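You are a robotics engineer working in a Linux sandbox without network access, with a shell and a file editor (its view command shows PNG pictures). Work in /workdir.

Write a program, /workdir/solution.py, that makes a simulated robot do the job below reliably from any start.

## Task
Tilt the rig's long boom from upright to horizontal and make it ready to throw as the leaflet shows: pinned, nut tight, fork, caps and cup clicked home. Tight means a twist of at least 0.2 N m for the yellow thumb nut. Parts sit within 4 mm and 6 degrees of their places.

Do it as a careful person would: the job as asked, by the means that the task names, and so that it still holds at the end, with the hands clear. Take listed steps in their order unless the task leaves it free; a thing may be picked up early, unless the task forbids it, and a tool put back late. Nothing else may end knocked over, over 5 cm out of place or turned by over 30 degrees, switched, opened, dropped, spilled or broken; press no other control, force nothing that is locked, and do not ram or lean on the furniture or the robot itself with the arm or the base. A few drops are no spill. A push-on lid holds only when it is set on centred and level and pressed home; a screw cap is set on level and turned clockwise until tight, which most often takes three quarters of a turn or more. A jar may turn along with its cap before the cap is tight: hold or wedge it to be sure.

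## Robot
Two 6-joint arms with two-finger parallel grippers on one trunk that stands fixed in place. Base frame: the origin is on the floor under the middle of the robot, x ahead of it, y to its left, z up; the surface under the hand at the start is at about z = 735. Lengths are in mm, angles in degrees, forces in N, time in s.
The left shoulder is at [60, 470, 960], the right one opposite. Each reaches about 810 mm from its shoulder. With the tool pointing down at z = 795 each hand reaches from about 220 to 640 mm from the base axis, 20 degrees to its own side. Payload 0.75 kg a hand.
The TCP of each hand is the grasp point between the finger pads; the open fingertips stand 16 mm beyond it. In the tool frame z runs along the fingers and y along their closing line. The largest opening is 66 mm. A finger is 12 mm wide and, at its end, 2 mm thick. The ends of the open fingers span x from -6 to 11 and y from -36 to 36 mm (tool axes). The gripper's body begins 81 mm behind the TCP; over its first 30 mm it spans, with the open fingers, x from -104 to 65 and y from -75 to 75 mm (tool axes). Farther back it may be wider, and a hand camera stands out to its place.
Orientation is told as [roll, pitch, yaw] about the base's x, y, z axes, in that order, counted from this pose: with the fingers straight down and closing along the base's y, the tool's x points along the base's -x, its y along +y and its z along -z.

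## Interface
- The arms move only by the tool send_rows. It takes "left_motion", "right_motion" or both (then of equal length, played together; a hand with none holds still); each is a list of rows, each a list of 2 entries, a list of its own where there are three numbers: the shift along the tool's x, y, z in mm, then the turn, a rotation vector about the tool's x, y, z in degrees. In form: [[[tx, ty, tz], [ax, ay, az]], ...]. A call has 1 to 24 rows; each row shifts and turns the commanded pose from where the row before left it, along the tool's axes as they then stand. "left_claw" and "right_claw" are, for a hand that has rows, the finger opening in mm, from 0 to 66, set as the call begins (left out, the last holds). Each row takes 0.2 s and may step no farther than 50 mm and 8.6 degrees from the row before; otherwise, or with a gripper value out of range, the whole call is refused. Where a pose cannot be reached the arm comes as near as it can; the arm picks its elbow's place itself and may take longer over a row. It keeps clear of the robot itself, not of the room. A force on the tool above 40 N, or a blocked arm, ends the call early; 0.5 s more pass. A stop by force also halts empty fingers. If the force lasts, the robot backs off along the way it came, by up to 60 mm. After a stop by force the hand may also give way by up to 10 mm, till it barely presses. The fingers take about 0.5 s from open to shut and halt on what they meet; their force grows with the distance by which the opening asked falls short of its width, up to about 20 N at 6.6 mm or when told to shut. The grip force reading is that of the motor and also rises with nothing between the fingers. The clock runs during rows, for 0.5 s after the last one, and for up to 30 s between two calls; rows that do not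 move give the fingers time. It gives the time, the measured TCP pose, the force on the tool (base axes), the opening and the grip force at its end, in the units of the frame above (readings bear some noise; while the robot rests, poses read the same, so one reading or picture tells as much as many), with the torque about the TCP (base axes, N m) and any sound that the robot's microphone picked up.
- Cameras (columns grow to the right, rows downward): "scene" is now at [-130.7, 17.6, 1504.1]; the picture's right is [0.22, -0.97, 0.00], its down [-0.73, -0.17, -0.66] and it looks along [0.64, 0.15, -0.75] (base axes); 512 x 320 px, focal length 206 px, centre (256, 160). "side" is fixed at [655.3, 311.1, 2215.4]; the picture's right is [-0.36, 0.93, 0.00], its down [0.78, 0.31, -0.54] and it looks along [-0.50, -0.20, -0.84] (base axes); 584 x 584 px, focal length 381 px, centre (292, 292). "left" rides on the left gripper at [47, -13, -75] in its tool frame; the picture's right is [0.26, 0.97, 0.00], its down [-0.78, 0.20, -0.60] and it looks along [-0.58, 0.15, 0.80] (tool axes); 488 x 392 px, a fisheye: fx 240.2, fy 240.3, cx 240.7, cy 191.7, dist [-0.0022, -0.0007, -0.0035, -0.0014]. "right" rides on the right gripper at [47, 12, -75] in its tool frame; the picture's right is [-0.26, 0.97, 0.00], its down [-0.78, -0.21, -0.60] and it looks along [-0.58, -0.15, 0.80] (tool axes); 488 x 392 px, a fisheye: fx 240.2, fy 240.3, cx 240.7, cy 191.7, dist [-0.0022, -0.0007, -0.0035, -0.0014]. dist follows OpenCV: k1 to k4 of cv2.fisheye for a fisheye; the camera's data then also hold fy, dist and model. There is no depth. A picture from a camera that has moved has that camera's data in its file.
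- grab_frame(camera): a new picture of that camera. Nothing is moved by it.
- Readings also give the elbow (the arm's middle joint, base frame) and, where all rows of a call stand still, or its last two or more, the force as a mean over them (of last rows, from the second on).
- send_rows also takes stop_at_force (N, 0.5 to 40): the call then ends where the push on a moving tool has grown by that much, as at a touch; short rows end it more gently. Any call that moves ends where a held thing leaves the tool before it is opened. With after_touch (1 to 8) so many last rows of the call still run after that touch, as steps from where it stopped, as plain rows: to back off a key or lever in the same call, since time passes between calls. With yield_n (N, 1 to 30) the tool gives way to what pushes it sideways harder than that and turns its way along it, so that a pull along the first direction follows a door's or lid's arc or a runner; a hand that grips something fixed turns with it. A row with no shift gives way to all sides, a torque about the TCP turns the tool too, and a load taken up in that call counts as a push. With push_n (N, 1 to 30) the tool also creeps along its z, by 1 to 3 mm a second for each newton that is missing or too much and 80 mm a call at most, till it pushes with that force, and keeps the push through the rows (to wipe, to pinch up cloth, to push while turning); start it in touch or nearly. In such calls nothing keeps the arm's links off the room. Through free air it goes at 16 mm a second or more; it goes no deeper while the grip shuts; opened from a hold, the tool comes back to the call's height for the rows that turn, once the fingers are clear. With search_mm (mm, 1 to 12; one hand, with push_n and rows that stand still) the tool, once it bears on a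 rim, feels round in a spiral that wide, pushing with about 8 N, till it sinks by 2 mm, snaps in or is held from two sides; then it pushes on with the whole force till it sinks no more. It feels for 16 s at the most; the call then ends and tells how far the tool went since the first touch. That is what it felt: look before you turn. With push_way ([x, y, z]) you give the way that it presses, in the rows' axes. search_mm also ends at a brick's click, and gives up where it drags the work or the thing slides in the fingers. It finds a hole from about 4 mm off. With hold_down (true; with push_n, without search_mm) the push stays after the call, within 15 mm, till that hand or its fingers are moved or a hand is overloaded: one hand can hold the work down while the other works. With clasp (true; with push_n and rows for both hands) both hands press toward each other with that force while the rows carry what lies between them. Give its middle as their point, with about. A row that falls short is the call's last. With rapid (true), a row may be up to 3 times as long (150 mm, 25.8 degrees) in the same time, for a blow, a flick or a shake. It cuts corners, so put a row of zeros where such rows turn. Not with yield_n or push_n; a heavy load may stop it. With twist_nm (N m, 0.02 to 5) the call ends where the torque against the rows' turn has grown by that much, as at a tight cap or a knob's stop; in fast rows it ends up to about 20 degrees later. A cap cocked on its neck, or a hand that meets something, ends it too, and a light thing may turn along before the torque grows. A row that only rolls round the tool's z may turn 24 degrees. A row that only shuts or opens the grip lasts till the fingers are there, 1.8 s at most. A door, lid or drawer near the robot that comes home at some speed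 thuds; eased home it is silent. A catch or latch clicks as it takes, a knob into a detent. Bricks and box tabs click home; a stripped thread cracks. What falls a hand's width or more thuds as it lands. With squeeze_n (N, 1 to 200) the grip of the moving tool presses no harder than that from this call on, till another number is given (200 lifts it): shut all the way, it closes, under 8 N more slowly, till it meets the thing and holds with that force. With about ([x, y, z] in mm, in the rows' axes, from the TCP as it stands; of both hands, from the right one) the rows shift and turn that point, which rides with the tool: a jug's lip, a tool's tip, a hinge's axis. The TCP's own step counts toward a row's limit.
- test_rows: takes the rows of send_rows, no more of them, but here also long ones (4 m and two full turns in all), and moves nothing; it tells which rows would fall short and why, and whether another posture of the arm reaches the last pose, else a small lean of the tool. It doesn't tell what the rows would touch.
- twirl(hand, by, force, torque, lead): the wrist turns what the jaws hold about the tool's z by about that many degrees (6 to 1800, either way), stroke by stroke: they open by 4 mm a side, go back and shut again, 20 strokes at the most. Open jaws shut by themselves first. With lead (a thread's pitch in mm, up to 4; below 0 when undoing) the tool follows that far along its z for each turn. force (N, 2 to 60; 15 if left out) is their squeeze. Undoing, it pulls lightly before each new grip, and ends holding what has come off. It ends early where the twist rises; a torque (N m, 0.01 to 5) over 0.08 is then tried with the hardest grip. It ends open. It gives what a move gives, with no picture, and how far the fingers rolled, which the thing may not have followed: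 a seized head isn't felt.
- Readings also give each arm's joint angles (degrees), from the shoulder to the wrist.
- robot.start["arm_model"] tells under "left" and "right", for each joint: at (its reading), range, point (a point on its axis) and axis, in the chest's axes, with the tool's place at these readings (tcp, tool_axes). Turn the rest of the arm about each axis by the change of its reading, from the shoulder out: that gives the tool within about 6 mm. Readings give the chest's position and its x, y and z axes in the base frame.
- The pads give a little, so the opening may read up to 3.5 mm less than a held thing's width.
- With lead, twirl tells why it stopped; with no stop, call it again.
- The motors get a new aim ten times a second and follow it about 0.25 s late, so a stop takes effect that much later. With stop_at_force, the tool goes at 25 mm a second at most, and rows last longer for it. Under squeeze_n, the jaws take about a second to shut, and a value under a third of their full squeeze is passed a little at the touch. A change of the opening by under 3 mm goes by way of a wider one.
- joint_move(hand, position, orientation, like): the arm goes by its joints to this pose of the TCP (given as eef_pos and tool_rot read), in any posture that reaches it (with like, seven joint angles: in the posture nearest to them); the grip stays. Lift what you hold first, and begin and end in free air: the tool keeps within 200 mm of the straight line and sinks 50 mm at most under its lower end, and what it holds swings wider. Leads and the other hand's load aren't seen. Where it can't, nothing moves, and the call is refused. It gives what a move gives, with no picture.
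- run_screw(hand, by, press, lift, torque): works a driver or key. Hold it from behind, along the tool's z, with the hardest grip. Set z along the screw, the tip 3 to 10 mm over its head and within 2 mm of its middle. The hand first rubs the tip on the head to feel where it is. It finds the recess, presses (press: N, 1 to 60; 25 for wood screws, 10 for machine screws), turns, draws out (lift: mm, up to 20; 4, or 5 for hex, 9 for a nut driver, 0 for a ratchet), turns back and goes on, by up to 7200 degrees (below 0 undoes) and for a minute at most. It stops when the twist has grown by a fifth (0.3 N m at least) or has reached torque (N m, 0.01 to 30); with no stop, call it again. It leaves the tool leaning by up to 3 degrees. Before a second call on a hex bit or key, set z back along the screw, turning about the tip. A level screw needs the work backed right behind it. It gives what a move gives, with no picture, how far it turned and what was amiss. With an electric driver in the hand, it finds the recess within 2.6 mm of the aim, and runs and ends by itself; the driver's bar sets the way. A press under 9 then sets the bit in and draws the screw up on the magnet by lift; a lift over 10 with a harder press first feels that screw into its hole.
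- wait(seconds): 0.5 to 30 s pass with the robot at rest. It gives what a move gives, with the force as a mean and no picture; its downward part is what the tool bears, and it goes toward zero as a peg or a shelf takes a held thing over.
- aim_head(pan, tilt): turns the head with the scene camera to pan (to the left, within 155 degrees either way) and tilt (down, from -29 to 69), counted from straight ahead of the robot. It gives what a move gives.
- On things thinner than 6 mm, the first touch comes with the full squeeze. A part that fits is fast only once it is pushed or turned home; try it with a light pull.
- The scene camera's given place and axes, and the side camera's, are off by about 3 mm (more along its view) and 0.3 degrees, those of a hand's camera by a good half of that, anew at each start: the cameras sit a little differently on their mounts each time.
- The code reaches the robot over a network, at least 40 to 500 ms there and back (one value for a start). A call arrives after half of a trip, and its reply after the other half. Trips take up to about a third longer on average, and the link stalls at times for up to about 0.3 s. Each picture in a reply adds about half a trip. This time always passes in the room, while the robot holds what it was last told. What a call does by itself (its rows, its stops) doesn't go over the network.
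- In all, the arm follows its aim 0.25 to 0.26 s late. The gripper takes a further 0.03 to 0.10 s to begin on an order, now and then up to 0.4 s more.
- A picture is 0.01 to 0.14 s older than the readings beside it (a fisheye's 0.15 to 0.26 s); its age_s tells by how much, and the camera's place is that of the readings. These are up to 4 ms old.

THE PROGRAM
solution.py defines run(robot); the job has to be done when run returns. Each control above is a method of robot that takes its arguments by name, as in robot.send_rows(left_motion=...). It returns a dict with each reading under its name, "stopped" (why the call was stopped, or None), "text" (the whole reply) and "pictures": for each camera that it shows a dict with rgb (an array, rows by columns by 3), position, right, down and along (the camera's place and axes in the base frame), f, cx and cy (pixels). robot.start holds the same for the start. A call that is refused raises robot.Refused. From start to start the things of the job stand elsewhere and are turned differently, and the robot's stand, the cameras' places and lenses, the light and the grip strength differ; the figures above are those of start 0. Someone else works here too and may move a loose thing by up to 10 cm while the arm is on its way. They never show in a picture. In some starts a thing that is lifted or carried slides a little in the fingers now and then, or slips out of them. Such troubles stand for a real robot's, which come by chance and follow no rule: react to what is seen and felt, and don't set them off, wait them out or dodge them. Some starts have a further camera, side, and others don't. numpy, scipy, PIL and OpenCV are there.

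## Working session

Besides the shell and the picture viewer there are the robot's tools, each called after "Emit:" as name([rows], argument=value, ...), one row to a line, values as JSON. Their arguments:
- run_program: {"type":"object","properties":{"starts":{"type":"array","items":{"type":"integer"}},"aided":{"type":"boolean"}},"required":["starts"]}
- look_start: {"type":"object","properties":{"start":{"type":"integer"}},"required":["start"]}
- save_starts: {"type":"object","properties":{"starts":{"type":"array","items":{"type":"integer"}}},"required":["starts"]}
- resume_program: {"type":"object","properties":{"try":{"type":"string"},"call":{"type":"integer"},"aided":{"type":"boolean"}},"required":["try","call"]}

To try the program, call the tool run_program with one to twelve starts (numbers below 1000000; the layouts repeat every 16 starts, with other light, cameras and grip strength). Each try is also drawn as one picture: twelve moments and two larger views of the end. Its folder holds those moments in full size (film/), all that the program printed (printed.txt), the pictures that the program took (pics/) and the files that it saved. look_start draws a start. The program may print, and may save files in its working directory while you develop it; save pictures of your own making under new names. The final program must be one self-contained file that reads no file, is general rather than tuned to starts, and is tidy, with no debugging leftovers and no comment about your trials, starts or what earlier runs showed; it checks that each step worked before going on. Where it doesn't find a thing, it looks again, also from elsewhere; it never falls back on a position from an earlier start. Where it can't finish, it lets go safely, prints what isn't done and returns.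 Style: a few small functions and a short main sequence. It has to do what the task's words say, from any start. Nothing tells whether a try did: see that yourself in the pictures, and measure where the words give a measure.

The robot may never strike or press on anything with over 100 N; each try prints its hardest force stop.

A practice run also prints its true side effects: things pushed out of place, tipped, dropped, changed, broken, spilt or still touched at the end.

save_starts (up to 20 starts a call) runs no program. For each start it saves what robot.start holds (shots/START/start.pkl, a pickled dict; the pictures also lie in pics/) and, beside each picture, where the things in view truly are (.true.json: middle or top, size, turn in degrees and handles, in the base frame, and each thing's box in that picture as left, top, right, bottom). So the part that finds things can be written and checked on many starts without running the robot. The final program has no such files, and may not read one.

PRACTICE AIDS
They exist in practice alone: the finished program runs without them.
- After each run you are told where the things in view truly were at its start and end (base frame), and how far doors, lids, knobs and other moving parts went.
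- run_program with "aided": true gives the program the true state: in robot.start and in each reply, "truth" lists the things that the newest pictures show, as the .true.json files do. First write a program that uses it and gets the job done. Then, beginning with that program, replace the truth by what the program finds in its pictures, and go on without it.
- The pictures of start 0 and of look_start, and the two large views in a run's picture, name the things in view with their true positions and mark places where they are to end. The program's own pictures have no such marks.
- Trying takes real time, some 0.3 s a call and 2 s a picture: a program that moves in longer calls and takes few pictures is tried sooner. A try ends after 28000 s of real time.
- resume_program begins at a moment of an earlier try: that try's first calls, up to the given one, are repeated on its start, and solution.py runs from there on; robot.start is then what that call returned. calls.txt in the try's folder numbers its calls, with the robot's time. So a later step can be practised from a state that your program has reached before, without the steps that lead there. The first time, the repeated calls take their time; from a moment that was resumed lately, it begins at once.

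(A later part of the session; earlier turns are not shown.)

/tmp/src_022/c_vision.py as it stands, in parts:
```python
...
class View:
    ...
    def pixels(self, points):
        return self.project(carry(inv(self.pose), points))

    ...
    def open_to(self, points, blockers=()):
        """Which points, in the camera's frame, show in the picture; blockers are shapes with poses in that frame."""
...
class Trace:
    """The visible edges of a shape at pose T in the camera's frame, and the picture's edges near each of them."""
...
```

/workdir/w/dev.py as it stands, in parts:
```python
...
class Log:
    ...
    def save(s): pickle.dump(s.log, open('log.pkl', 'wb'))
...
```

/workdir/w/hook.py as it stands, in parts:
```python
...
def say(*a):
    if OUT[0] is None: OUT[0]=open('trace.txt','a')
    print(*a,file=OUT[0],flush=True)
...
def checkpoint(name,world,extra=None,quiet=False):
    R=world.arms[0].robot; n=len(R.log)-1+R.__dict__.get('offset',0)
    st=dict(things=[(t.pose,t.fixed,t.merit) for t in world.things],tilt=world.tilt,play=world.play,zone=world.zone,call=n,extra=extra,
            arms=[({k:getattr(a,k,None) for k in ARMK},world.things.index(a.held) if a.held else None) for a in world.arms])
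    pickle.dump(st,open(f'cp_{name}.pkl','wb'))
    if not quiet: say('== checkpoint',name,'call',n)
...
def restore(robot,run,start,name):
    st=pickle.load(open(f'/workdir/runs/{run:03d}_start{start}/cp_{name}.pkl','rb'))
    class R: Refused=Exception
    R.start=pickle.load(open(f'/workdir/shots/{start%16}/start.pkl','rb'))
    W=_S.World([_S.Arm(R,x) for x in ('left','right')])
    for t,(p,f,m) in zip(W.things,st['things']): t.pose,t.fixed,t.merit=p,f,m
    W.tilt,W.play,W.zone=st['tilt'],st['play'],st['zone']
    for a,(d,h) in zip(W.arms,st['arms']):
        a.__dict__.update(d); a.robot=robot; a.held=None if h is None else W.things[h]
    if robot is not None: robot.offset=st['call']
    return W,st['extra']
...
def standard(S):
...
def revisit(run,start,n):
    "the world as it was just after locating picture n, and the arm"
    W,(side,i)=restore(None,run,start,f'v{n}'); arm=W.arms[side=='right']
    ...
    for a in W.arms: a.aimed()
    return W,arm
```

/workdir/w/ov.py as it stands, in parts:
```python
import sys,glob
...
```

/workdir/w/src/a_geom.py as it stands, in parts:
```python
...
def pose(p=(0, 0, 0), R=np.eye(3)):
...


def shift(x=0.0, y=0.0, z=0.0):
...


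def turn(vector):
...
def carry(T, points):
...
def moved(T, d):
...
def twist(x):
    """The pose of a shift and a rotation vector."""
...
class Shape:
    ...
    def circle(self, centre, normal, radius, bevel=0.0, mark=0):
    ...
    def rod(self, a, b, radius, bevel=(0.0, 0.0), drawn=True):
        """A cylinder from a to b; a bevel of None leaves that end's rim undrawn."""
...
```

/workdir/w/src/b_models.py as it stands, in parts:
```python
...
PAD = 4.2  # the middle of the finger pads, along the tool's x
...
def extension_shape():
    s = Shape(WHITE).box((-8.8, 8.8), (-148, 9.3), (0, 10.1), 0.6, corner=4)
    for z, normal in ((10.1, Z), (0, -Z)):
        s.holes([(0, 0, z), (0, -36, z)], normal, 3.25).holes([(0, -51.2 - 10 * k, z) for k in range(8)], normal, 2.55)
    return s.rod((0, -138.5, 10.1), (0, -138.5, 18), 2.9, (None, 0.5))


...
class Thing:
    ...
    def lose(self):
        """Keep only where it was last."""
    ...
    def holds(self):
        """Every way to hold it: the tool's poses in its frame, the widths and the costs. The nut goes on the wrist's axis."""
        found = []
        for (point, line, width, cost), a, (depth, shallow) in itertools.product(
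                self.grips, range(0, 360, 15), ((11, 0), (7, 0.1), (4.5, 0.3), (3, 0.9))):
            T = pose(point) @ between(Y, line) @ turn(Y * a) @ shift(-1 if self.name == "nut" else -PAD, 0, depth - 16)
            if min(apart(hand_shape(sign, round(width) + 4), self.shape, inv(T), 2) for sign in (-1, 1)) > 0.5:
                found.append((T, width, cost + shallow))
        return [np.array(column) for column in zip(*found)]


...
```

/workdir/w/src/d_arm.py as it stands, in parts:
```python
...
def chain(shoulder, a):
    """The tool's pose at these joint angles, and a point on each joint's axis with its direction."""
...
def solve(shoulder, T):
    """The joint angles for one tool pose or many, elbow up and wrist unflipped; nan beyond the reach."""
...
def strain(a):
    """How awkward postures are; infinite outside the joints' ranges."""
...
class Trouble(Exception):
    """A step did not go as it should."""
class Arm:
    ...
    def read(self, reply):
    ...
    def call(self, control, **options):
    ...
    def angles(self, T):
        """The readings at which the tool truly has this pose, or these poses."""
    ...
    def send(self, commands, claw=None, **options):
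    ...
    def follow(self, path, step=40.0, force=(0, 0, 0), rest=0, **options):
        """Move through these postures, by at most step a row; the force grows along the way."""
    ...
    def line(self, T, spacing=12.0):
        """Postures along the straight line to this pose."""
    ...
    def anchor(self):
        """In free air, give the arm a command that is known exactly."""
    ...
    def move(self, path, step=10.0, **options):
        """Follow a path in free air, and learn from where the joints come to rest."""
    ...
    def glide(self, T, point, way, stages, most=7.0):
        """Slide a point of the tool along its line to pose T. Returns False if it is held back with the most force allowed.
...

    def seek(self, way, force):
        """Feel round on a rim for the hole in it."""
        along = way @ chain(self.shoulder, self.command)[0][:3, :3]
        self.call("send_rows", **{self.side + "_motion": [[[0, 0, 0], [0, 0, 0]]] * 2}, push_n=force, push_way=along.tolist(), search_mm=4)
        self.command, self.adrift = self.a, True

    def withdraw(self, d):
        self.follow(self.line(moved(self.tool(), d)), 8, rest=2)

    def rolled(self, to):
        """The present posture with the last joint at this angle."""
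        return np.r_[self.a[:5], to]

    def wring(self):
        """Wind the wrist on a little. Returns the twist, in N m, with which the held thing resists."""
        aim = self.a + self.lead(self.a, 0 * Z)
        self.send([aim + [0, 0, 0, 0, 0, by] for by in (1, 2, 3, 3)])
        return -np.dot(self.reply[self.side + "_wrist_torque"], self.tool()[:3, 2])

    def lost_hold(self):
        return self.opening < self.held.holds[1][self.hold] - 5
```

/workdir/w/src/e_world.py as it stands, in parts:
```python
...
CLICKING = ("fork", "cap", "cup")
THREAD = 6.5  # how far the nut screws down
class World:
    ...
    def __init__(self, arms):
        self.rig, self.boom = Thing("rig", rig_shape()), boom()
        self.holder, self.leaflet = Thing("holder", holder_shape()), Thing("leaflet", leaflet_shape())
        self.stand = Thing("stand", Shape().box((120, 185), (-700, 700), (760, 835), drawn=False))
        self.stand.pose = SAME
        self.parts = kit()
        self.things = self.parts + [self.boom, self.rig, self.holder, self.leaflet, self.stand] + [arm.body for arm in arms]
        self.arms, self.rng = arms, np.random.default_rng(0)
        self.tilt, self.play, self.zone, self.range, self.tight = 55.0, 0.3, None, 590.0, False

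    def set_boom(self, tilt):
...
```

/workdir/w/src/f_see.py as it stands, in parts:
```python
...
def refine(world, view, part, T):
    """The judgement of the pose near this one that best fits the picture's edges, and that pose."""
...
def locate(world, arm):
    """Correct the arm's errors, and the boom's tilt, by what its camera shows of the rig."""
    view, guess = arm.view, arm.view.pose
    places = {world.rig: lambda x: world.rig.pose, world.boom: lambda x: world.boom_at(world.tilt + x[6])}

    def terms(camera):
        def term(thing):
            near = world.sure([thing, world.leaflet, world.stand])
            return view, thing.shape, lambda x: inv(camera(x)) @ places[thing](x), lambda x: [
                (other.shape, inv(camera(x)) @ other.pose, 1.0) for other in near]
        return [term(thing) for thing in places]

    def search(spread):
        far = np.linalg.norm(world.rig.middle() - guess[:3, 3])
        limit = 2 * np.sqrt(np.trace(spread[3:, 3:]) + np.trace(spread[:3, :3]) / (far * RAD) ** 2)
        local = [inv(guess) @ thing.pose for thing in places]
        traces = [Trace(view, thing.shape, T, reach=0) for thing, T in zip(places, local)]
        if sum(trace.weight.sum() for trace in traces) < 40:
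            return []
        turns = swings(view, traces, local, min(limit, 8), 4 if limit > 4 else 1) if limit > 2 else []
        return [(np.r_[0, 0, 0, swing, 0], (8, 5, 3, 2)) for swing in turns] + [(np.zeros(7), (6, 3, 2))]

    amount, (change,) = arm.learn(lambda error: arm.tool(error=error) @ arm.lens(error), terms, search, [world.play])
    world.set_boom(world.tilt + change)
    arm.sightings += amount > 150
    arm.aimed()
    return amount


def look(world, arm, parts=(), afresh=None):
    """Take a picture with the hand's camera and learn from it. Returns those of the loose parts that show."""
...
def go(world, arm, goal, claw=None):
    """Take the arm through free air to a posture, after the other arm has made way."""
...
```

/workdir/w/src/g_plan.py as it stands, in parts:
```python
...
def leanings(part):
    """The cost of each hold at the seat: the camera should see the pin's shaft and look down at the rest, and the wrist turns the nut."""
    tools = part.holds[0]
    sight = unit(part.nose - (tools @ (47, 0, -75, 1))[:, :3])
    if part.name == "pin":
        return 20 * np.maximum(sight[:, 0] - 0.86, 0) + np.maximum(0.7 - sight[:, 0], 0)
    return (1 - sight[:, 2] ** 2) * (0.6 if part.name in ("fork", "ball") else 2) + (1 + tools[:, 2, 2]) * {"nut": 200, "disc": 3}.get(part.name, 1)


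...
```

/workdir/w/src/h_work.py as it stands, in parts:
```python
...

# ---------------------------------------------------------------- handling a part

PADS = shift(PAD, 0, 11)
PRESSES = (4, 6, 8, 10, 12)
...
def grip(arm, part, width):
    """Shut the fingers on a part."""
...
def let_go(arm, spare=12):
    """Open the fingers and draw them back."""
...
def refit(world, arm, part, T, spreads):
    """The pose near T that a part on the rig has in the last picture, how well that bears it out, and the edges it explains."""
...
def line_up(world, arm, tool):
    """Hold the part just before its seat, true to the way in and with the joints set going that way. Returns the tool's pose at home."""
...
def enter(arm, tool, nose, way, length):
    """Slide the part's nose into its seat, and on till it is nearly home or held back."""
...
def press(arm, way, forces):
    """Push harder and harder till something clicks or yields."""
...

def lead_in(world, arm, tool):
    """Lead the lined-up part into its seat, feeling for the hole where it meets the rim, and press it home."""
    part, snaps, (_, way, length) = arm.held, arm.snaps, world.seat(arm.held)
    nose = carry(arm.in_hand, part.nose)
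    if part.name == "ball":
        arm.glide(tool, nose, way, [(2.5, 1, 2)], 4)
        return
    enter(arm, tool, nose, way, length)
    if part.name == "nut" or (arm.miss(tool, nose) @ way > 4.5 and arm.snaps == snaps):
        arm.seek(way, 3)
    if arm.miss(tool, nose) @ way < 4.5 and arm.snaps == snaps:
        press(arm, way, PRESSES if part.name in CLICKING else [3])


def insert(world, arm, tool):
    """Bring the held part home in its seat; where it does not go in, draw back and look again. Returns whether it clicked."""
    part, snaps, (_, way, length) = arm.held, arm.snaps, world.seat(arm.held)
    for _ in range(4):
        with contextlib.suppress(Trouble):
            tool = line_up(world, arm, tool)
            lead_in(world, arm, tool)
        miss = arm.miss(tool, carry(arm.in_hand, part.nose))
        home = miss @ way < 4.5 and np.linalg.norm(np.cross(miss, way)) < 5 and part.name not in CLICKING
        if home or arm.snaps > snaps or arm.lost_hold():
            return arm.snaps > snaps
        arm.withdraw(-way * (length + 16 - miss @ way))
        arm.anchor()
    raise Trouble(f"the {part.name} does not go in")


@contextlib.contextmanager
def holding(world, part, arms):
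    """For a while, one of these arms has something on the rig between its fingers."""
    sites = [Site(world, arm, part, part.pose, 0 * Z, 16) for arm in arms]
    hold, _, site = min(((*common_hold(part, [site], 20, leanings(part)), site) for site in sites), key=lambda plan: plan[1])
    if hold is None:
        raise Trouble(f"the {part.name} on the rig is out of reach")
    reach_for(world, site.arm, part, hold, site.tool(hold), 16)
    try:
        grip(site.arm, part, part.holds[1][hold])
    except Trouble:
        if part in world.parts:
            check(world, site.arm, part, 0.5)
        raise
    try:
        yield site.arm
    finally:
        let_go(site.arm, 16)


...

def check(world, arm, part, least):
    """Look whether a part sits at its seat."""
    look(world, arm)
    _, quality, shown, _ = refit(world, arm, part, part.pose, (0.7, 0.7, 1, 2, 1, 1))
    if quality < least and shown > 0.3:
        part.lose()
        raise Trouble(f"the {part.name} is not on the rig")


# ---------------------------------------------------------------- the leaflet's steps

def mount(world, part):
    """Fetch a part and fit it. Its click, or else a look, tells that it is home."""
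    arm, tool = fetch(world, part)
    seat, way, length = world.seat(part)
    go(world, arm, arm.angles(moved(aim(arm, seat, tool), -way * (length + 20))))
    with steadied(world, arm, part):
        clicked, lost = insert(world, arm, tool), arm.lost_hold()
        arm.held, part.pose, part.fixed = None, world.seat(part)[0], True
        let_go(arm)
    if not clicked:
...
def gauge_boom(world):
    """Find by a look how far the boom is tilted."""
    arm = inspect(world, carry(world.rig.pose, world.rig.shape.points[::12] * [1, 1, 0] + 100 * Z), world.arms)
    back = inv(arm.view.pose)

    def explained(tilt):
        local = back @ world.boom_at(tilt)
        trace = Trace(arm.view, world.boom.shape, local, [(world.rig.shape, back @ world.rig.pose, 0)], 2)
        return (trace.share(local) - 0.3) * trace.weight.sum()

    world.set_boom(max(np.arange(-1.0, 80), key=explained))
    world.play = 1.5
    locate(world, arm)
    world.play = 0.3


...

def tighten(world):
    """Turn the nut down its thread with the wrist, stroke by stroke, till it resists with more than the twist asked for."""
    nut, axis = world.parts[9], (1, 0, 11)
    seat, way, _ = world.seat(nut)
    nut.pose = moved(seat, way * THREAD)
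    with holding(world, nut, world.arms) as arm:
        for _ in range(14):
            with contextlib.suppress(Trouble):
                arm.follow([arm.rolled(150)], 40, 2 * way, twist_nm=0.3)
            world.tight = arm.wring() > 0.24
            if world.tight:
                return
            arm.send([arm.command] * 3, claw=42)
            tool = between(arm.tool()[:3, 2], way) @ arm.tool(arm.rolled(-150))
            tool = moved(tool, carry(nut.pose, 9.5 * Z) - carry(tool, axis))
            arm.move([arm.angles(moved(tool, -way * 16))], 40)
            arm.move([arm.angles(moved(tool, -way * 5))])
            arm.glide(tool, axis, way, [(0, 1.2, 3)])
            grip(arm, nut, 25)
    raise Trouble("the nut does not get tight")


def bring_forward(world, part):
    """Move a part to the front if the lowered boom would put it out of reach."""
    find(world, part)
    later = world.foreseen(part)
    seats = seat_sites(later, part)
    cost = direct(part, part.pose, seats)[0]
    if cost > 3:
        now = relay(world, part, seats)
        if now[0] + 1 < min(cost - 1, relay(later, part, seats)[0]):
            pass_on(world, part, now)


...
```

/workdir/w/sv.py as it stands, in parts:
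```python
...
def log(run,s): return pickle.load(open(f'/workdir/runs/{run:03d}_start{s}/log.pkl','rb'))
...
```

```bash
cd /workdir/w; cat > /tmp/x.py <<'E'
from sv import *
np.set_printoptions(precision=2, suppress=True, linewidth=190)
def P(p,o): return pose(p,Rotation.from_euler('xyz',o,degrees=True).as_matrix()@DOWN)
rows=[]
for st in (9,1,0,8,12,13):
  L=log(23,st)
  for side in ('left','right'):
    sh=np.array([60,-470.*(1 if side=='right' else -1),960]); C=None; prev=None
    for i,(n,k,r) in enumerate(L):
        if 'right_joint angles' not in r: continue
        T=P(r[side+'_eef_pos'],r[side+'_tool_rot'])
        if n=='joint_move' and k['hand']==side: C=P(k['position'],k['orientation']); prev=None
        if r['stopped'] or 'push_n' in k: C=T; prev=None
        if C is None: continue
        for row in k.get(side+'_motion',[]): C=C@twist(np.r_[row[0],row[1]])
        a=solve(sh,T); T,Pt,A=chain(sh,a); F=np.array(r[side+'_wrist_force']); M=np.array(r[side+'_wrist_torque'])
        now=np.array([solve(sh,C)-a,np.cross(A,T[:3,3]-Pt)@F/1000,np.cross(A,Pt[3]-Pt)@F/1000,A@M])
        if prev is not None and side+'_motion' in k: rows.append((st,i,len(k[side+'_motion']),'twist_nm' in k,side+'_claw' in k,now-prev,a))
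        prev=now
pickle.dump(rows,open('/tmp/R.pkl','wb'))
D=np.array([r[5] for r in rows if r[2]==2]); print(len(D))
for j in range(6):
    X_=D[:,1:,j]; y=D[:,0,j]; b=np.linalg.lstsq(X_,y,rcond=None)[0]; print(j,b,np.std(y).round(2),np.std(y-X_@b).round(2))
E
python - < /tmp/x.py
```

```text
853
0 [ 0.   -0.07  0.12] 0.1 0.1
1 [ 0.15 -0.25  0.31] 0.24 0.18
2 [-0.06 -0.17 -0.01] 0.35 0.25
3 [ 0.04  0.   -0.55] 0.11 0.11
4 [-0.02  0.   -0.84] 0.18 0.15
5 [-0.    0.   -0.21] 0.16 0.16
```

```bash
cd /workdir/w; grep -n '^ feel\|^look\|#####' ../runs/023_start0/trace.txt | sed -n '/mount cup/,$p' | cut -c1-90; python ov.py 23 0 3 0.55 36-44
```

```text
389:##### mount cup
394:look right 36 3.1s [46. 38. 92. 43. 46. 88.] cup* 0.50:0 bal 0.66:1
397:look right 37 4.2s [48. 41. 92. 45. 42. 89.] cup* 0.59:0 bal 0.66:1
413:look left 38 3.4s [-66.  56.  72. 104.  54. -43.] 
416:look left 39 4.1s [-64.  61.  64. 103.  52. -39.] 
429:look right  6.8s [ 22.  23.  97.  31.  40. 127.] 
430: feel 40 [ 0.4 -0.3 -0.   1.6  0.6  1.2] 54/2259 55/2255 
435:look right  4.5s [ 23.  24.  97.  30.  38. 128.] 
436: feel 41 [ 0.4 -0.2 -0.1  1.   0.5  0.9] 56/1885 57/1887 
473:##### mount ball
478:look right 42 3.4s [ 58.  49.  61. -14.  66. -97.] bal* 0.68:0
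481:look right 43 3.3s [ 57.  53.  59. -14.  65. -96.] bal* 0.71:0
496:look right  3.8s [  32.   26.   80.   -7.   62. -139.] 
497: feel 44 [ 0.5 -0.1  0.3 -0.1  0.2  0.1] 34/5660 33/5757 
501:look right  3.8s [  32.   27.   83.   -7.   59. -138.] 
502: feel 45 [ 0.3 -0.1 -2.9 -0.1 -0.3 -0. ] 34/5827 30/5922 
520:look right 46 3.3s [  33.   23.   83.   -7.   62. -138.] 
523:##### stand_back
```

View /tmp/m.png

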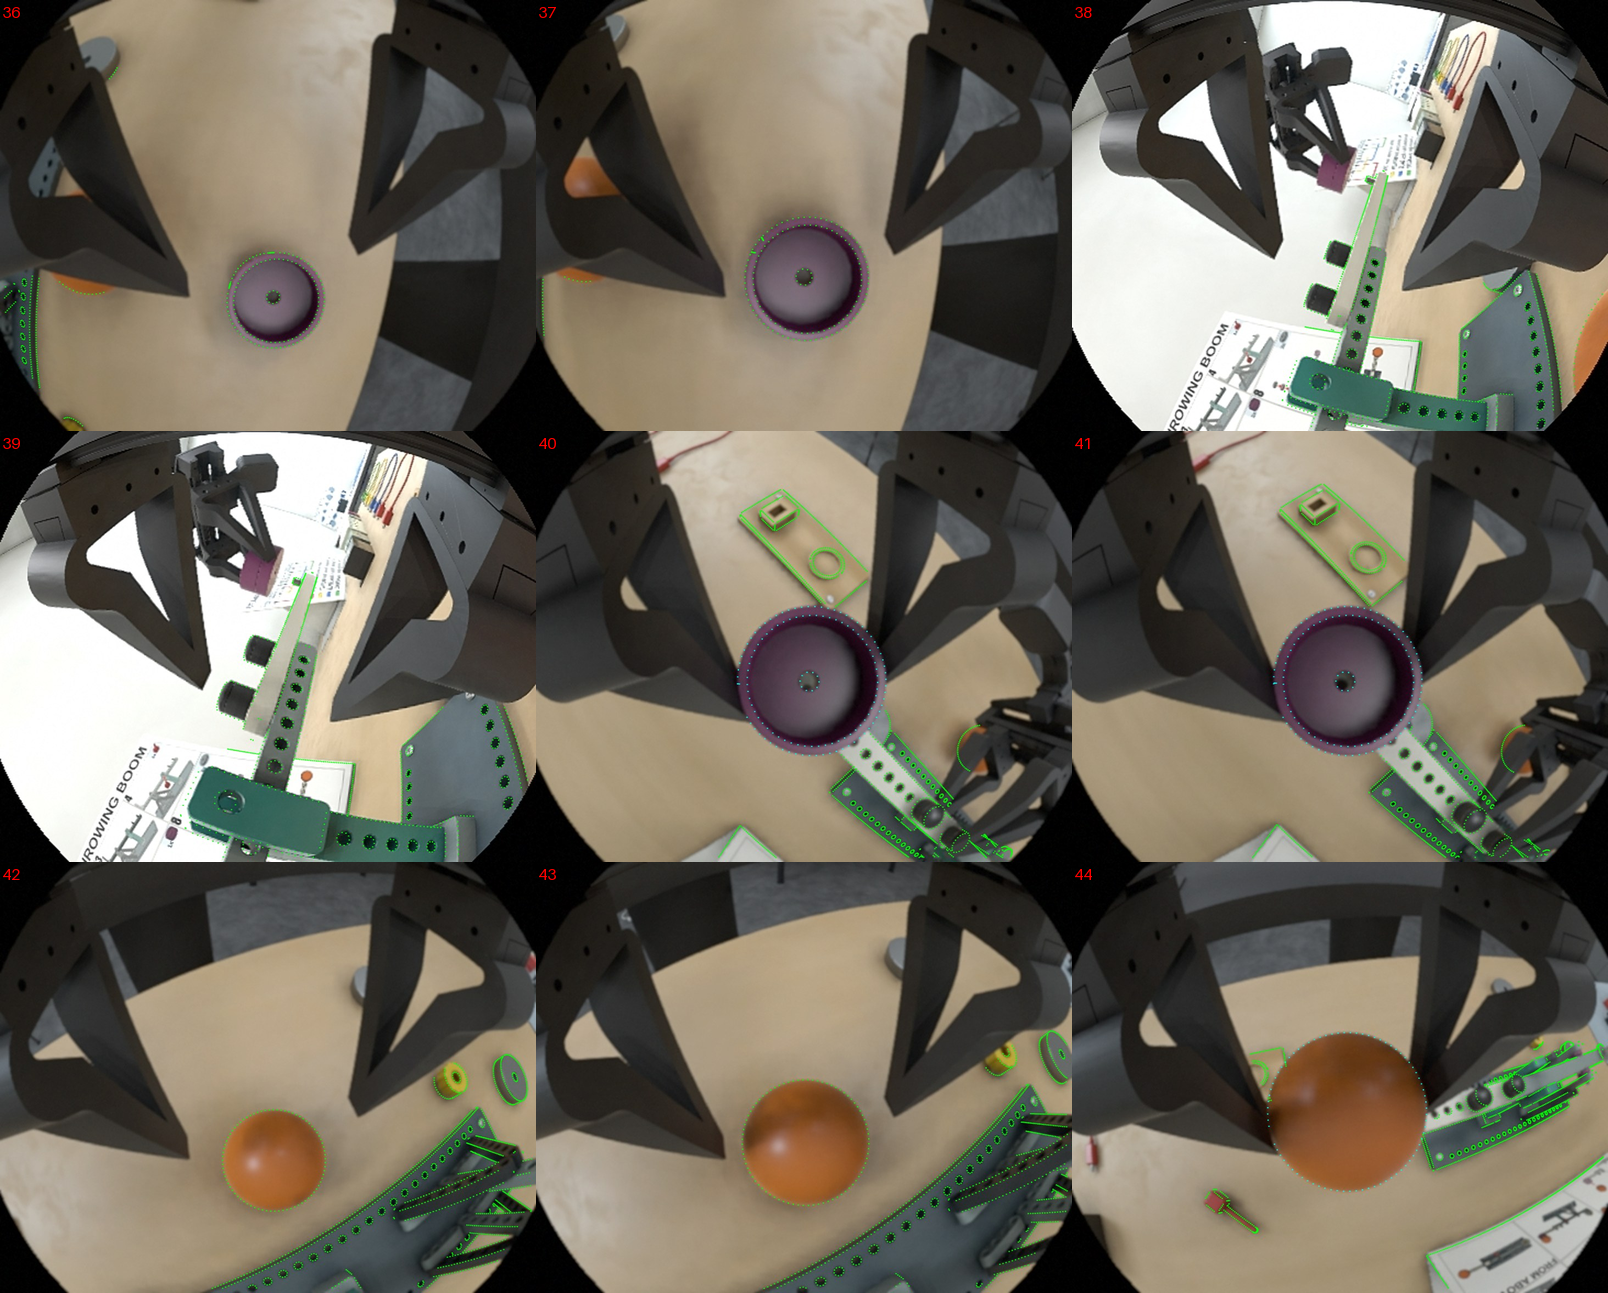

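```bash
cd /workdir/w; cat > /tmp/x.py <<'E'
from hook import *
from sv import *
from PIL import Image
import re
tiles=[]
for st in (0,8,13):
    T=open(f'/workdir/runs/023_start{st}/trace.txt').read()
    ns=[int(n) for n in re.findall(r'look \w+ (\d+) ',T.split('##### mount cup')[0])]
    c=[]
    for n in ns:
        try: W,arm=revisit(23,st,n)
        except Exception as e: continue
        e=W.parts[2]
        if e.pose is None or arm.held: continue
        v=arm.view; p=carry(e.pose,(0,-138.5,14)); 
        if v.open_to(carry(inv(v.pose),[p]))[0]: c.append((np.linalg.norm(p-v.pose[:3,3]),n,v,e))
    for d,n,v,e in sorted(c,key=lambda x:x[0])[:4]:
        Tn=S.refine(W,v,e,e.pose)[-1] if not e.fixed else e.pose
        px=v.pixels(carry(Tn,(0,-130,12))); x0,y0=(px-32).astype(int); k=6
        im=np.array(Image.fromarray(v.rgb.clip(0,255).astype(np.uint8)).crop((x0,y0,x0+64,y0+64)).resize((64*k,64*k),Image.BICUBIC))
        for u in Trace(v,e.shape,inv(v.pose)@Tn,[],0).pixels: cv2.circle(im,tuple(np.round((u-[x0,y0]+.5)*k).astype(int)),1,(255,0,0),-1)
        cv2.putText(im,f'{st}/{n} {d:.0f} {e.fixed}',(3,15),0,.5,(0,0,255)); tiles.append(im)
Image.fromarray(np.vstack([np.hstack(tiles[i:i+4]) for i in range(0,len(tiles)-3,4)])).save('/tmp/m.png')
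E
python - < /tmp/x.py
```

```text
(no output)
```

View /tmp/m.png

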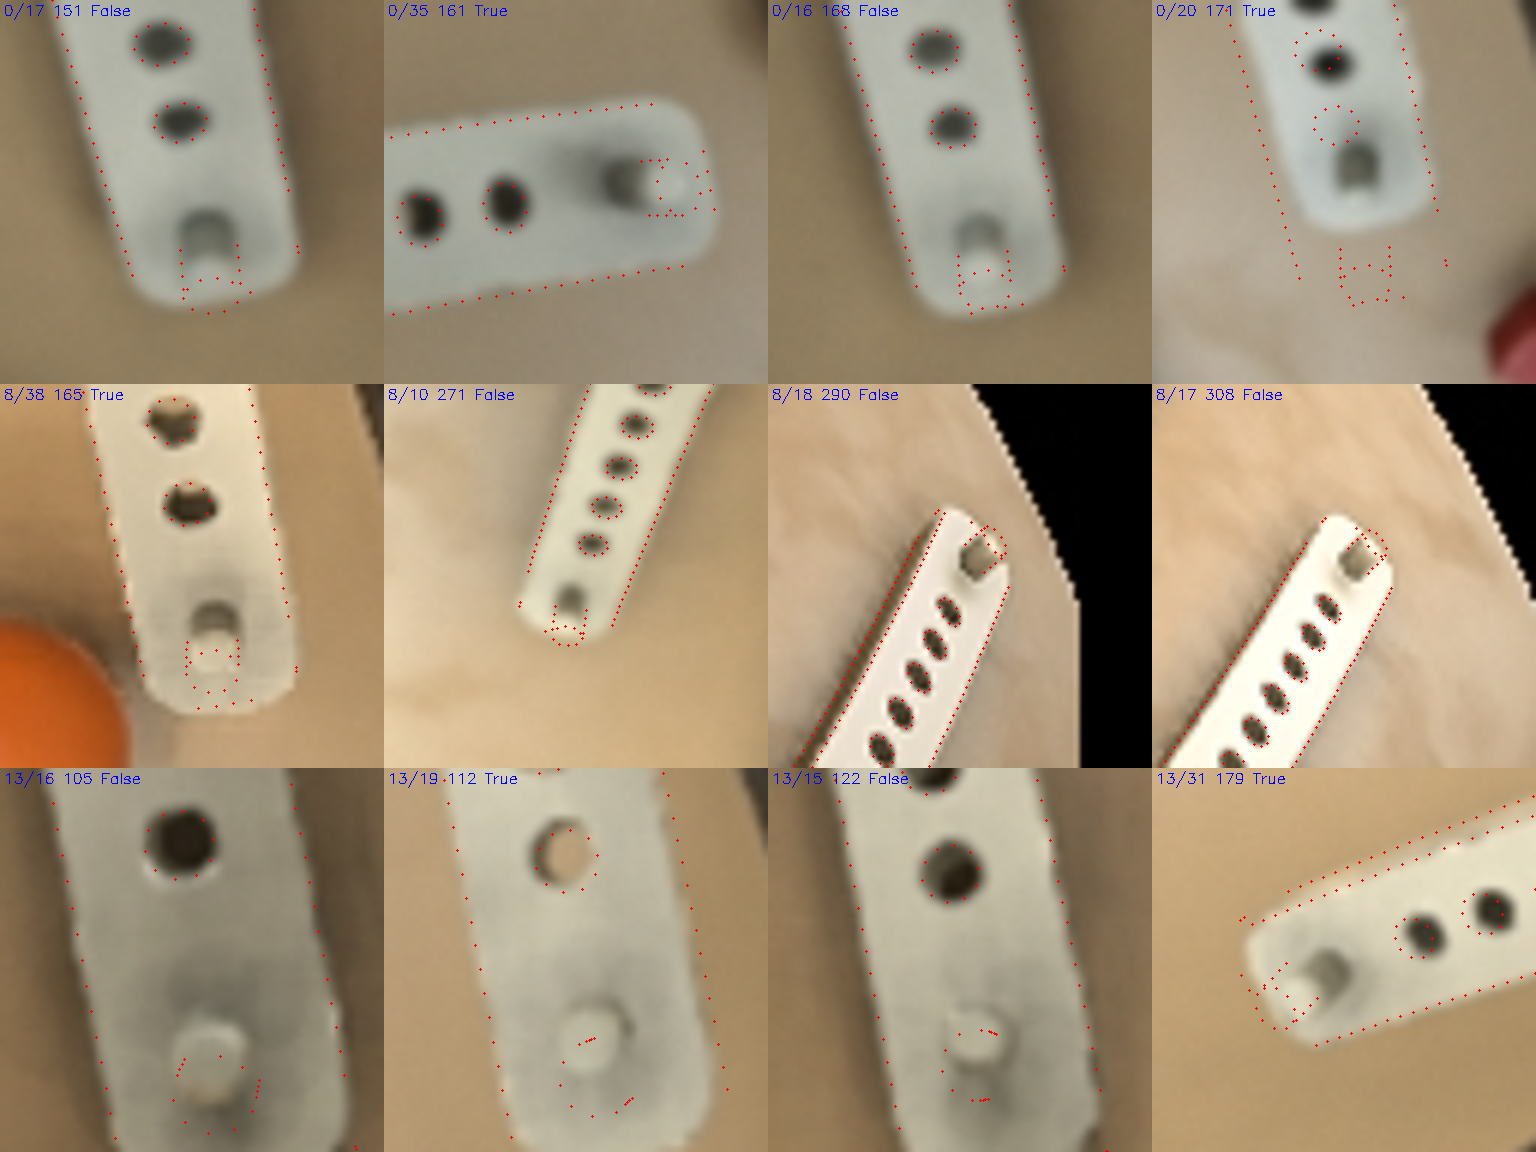

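```bash
cd /workdir/w/src; python - <<'E'
def sub(f,a,b):
    s=open(f).read(); assert s.count(a)==1,(f,a,s.count(a)); open(f,'w').write(s.replace(a,b))
def between(f,a,b,new):
    s=open(f).read(); i=s.index(a); j=s.index(b,i); open(f,'w').write(s[:i]+new+s[j:])
sub('b_models.py','s.rod((0, -138.5, 10.1), (0, -138.5, 18)','s.rod((0, -135.5, 10.1), (0, -135.5, 18)')
sub('e_world.py','(0, -138.5, 10.1)','(0, -135.5, 10.1)')
sub('b_models.py','shift(-1 if self.name == "nut" else -PAD, 0','shift(-PAD, 0')
sub('b_models.py',' the widths and the costs. The nut goes on the wrist\'s axis."""',' the widths and the costs."""')
sub('g_plan.py','look down at the rest, and the wrist turns the nut.','look down at the rest.')
sub('g_plan.py','{"nut": 200, "disc": 3}.get(part.name, 1)','(3 if part.name in ("disc", "nut") else 1)')
sub('e_world.py','self.tilt, self.play, self.zone, self.range, self.tight = 55.0, 0.3, None, 590.0, False','self.tilt, self.zone, self.range, self.tight = 55.0, None, 590.0, False')
sub('f_see.py','[world.play]','[0.3]')
sub('../hook.py','play=world.play,','')
sub('../hook.py',"W.tilt,W.play,W.zone=st['tilt'],st['play'],st['zone']","W.tilt,W.zone=st['tilt'],st['zone']")
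between('d_arm.py','    def seek(','    def withdraw','''    def seek(self, way, force):
        """Feel round on a rim for the hole in it. Returns whether the held thing sank into that, or is caught in it already."""
        before, along = self.tool(), way @ chain(self.shoulder, self.command)[0][:3, :3]
        self.call("send_rows", **{self.side + "_motion": [[[0, 0, 0], [0, 0, 0]]] * 2}, push_n=force, push_way=along.tolist(), search_mm=4)
        self.command, self.adrift = self.a, True
        went = -self.miss(before, (PAD, 0, 11))
        return went @ way > 2.5 or np.linalg.norm(np.cross(went, way)) < 1.5

''')
between('d_arm.py','    def rolled(','    def lost_hold','''    def wring(self):
        """Wind the wrist on in small steps for as long as the held thing resists. Returns the greatest twist, in N m."""
        twists = []
        while len(twists) < 2 or (max(twists) > 0.12 and len(twists) < 9):
            self.send([self.command + [0, 0, 0, 0, 0, 3]] * 2)
            twists.append(-np.dot(self.reply[self.side + "_wrist_torque"], self.tool()[:3, 2]))
        return max(twists)

''')
between('h_work.py','def lead_in(','@contextlib.contextmanager\ndef holding','''def lead_in(world, arm, tool):
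    """Lead the lined-up part into its seat, feeling for the hole where it meets the rim, and press it home. Returns whether it is in."""
    part, snaps, (_, way, length) = arm.held, arm.snaps, world.seat(arm.held)
    nose, found = carry(arm.in_hand, part.nose), True
    if part.name == "ball":
        arm.glide(tool, nose, way, [(2.5, 1, 2)], 4)
        return arm.miss(tool, nose) @ way < 8
    enter(arm, tool, nose, way, length)
    if part.name == "nut" or (arm.miss(tool, nose) @ way > 4.5 and arm.snaps == snaps):
        found = arm.seek(way, 3)
    if found and arm.miss(tool, nose) @ way < 4.5 and arm.snaps == snaps:
        press(arm, way, PRESSES if part.name in CLICKING else [3])
    miss = arm.miss(tool, nose)
    return found and miss @ way < 4.5 and np.linalg.norm(np.cross(miss, way)) < 5


def insert(world, arm, tool):
    """Bring the held part home in its seat; where it does not go in, draw back and look again. Returns whether it clicked."""
    part, snaps, (_, way, length) = arm.held, arm.snaps, world.seat(arm.held)
    for _ in range(4):
        with contextlib.suppress(Trouble):
            tool = line_up(world, arm, tool)
            if lead_in(world, arm, tool) and part.name not in CLICKING:
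                return False
        if arm.snaps > snaps or arm.lost_hold():
            return arm.snaps > snaps
        arm.withdraw(-way * (length + 16 - arm.miss(tool, carry(arm.in_hand, part.nose)) @ way))
        arm.anchor()
    raise Trouble(f"the {part.name} does not go in")


''')
between('h_work.py','    try:\n        grip(site.arm','    try:\n        yield site.arm','''    grip_on_rig(world, site.arm, part, part.holds[1][hold])
''')
sub('h_work.py','''@contextlib.contextmanager
def holding''','''def check(world, arm, part, least):
    """Look whether a part sits at its seat."""
    look(world, arm)
    _, quality, shown, _ = refit(world, arm, part, part.pose, (0.7, 0.7, 1, 2, 1, 1))
    if quality < least and shown > 0.3:
        part.lose()
        raise Trouble(f"the {part.name} is not on the rig")


def grip_on_rig(world, arm, part, width):
    try:
        grip(arm, part, width)
    except Trouble:
        if part in world.parts:
            check(world, arm, part, 0.4)
        raise


@contextlib.contextmanager
def holding''')
s=open('h_work.py').read(); i=s.rindex('def check('); j=s.index('# ------',i); open('h_work.py','w').write(s[:i]+s[j:])
sub('h_work.py','''    world.set_boom(max(np.arange(-1.0, 80), key=explained))
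    world.play = 1.5
    locate(world, arm)
    world.play = 0.3
''','''    tilt = max(np.arange(0.0, 60), key=explained)
    if abs(tilt - world.tilt) > 4:
        world.set_boom(tilt)
''')
sub('h_work.py','"""Find by a look how far the boom is tilted."""','"""Look whether the boom is tilted as far as believed, and if not, how far."""')
between('h_work.py','def tighten(','def bring_forward','''def astride(arm, nut):
    """The tool's pose for turning the nut: on its axis, clear of the discs, with the wrist wound right back."""
    T = nut.pose @ shift(z=22.5) @ turn(X * 180)
    return arm.tool(np.r_[arm.angles(T)[:5], -150]) @ shift(x=-2)


def tighten(world):
    """Turn the nut down its thread, stroke by stroke, till in a fresh grip it resists with more than the twist asked for."""
    nut = world.parts[9]
    seat, way, _ = world.seat(nut)
    nut.pose = moved(seat, way * THREAD)
    arm = min(world.arms, key=lambda arm: strain(arm.angles(astride(arm, nut))))
    for _ in range(12):
        go(world, arm, arm.angles(moved(astride(arm, nut), -way * 32)), 42)
        look(world, arm)
        tool = astride(arm, nut)
        for back in (19, 7):
            arm.move(arm.line(moved(tool, -way * back)))
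        arm.glide(tool, PADS[:3, 3], way, [(0, 1.2, 3)])
        grip_on_rig(world, arm, nut, 25)
        with contextlib.suppress(Trouble):
            world.tight = arm.wring() > 0.26
            if not world.tight:
                arm.follow([np.r_[arm.a[:5], 150]], 40, 2 * way, twist_nm=0.35)
        arm.adrift = True
        let_go(arm, 16)
        if world.tight:
            return
    raise Trouble("the nut does not get tight")


''')
E
cat > /workdir/solution.py <<'E'
import sys; sys.path[:0]=['/workdir/w','/workdir/w/src']
from hook import *
import h_work as S
standard(S)
def run(robot):
    robot=Log(robot)
    try: S.run(robot)
    finally: robot.save(); say('cpu %.0f'%time.process_time())
E
cd ..; sed -i 's/^from sv import \*/from sv import */' /tmp/b.py; time python - < /tmp/b.py
```

```text
0 for 0.4 pin 1.2 ext 1.6@63 cap 2.9@50(1.8) cap 7.1@31(2.0) cup 1.1 dis inf(0.9) dis 0.7 dis 0.7 nut 0.5 bal 0.7 27s
1 for 0.9 pin 0.7 ext 1.6@74 cap 1.4@65 cap 1.7@72 cup inf(1.1) dis 0.5 dis 0.7 dis 0.7 nut 0.5 bal 0.7 21s
2 for 3.1(0.9) pin 3.2(1.2) ext 2.3@56 cap 2.4@60 cap? cup 1.7 dis 0.5 dis 0.7 dis 0.7 nut 0.5 bal 0.8 16s
3 for 1.5 pin 0.5 ext 1.7@72 cap 2.7@81(1.5) cap inf(3.1) cup 1.0 dis 0.5 dis 0.7 dis 0.7 nut 1.3 bal 1.2 37s
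4 for 0.9 pin 2.7(0.8) ext 1.6@80 cap 1.2@56 cap 1.9@77 cup 1.3 dis 0.5 dis 0.7 dis 0.7 nut 0.4 bal 0.7 22s
5 for inf(1.0) pin 1.1 ext 3.1@43(3.4) cap 2.7@41(3.0) cap 4.2@44(3.2) cup 1.1 dis 0.5 dis 0.7 dis 0.7 nut 1.4 bal 1.0 27s
6 for 2.9(0.4) pin inf(0.9) ext 1.5@74 cap 1.4@65 cap 7.1@31(2.2) cup 1.1 dis 0.5 dis 0.7 dis 0.7 nut 0.5 bal inf(0.7) 36s
7 for 1.0 pin 1.4 ext 3.4@74(1.8) cap 2.2@46 cap 1.8@62 cup 1.1 dis 0.5 dis 0.7 dis 0.7 nut 0.4 bal 0.9 18s
8 for 0.4 pin 0.8 ext 1.6@50 cap 1.2@56 cap inf(2.5) cup 1.0 dis 0.5 dis 0.7 dis 0.7 nut 0.4 bal 0.8 24s
9 for 1.3 pin 2.8(1.1) ext 1.7@48 cap 3.3@53(3.2) cap 2.0@51 cup 1.6 dis 0.5 dis 0.7 dis 0.7 nut 0.5 bal 0.7 24s
10 for inf(2.0) pin 0.8 ext inf(4.1) cap inf(inf) cap 5.6@51(5.1) cup 1.1 dis 0.5 dis 0.7 dis 0.7 nut 0.5 bal 1.1 22s
11 for inf(1.2) pin 0.5 ext inf(3.5) cap 1.2@66 cap 1.6@57 cup inf(1.2) dis 0.5 dis 0.7 dis 0.7 nut 0.5 bal 0.8 27s
12 for 0.9 pin inf(2.7) ext 2.3@43 cap 3.0@50(1.8) cap 1.7@72 cup 1.1 dis 0.5 dis 0.7 dis 0.7 nut 0.5 bal 0.7 20s
13 for 0.4 pin 1.5 ext 3.1@99(3.8) cap 2.4@56 cap 1.7@86 cup 1.1 dis 0.5 dis 0.7 dis 0.7 nut 0.7 bal 1.4 23s
14 for 3.7(1.1) pin 2.8(2.5) ext 1.6@51 cap 1.2@53 cap? cup 1.2 dis inf(4.8) dis 0.7 dis 0.7 nut 0.4 bal inf(0.8) 28s
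15 for 1.3 pin 3.2(2.0) ext 1.7@48 cap 1.2@53 cap 2.0@51 cup 1.0 dis 0.5 dis 0.8 dis 0.7 nut 0.4 bal 1.5 14s
real	6m31.197s
user	5m53.953s
sys	0m0.575s
```

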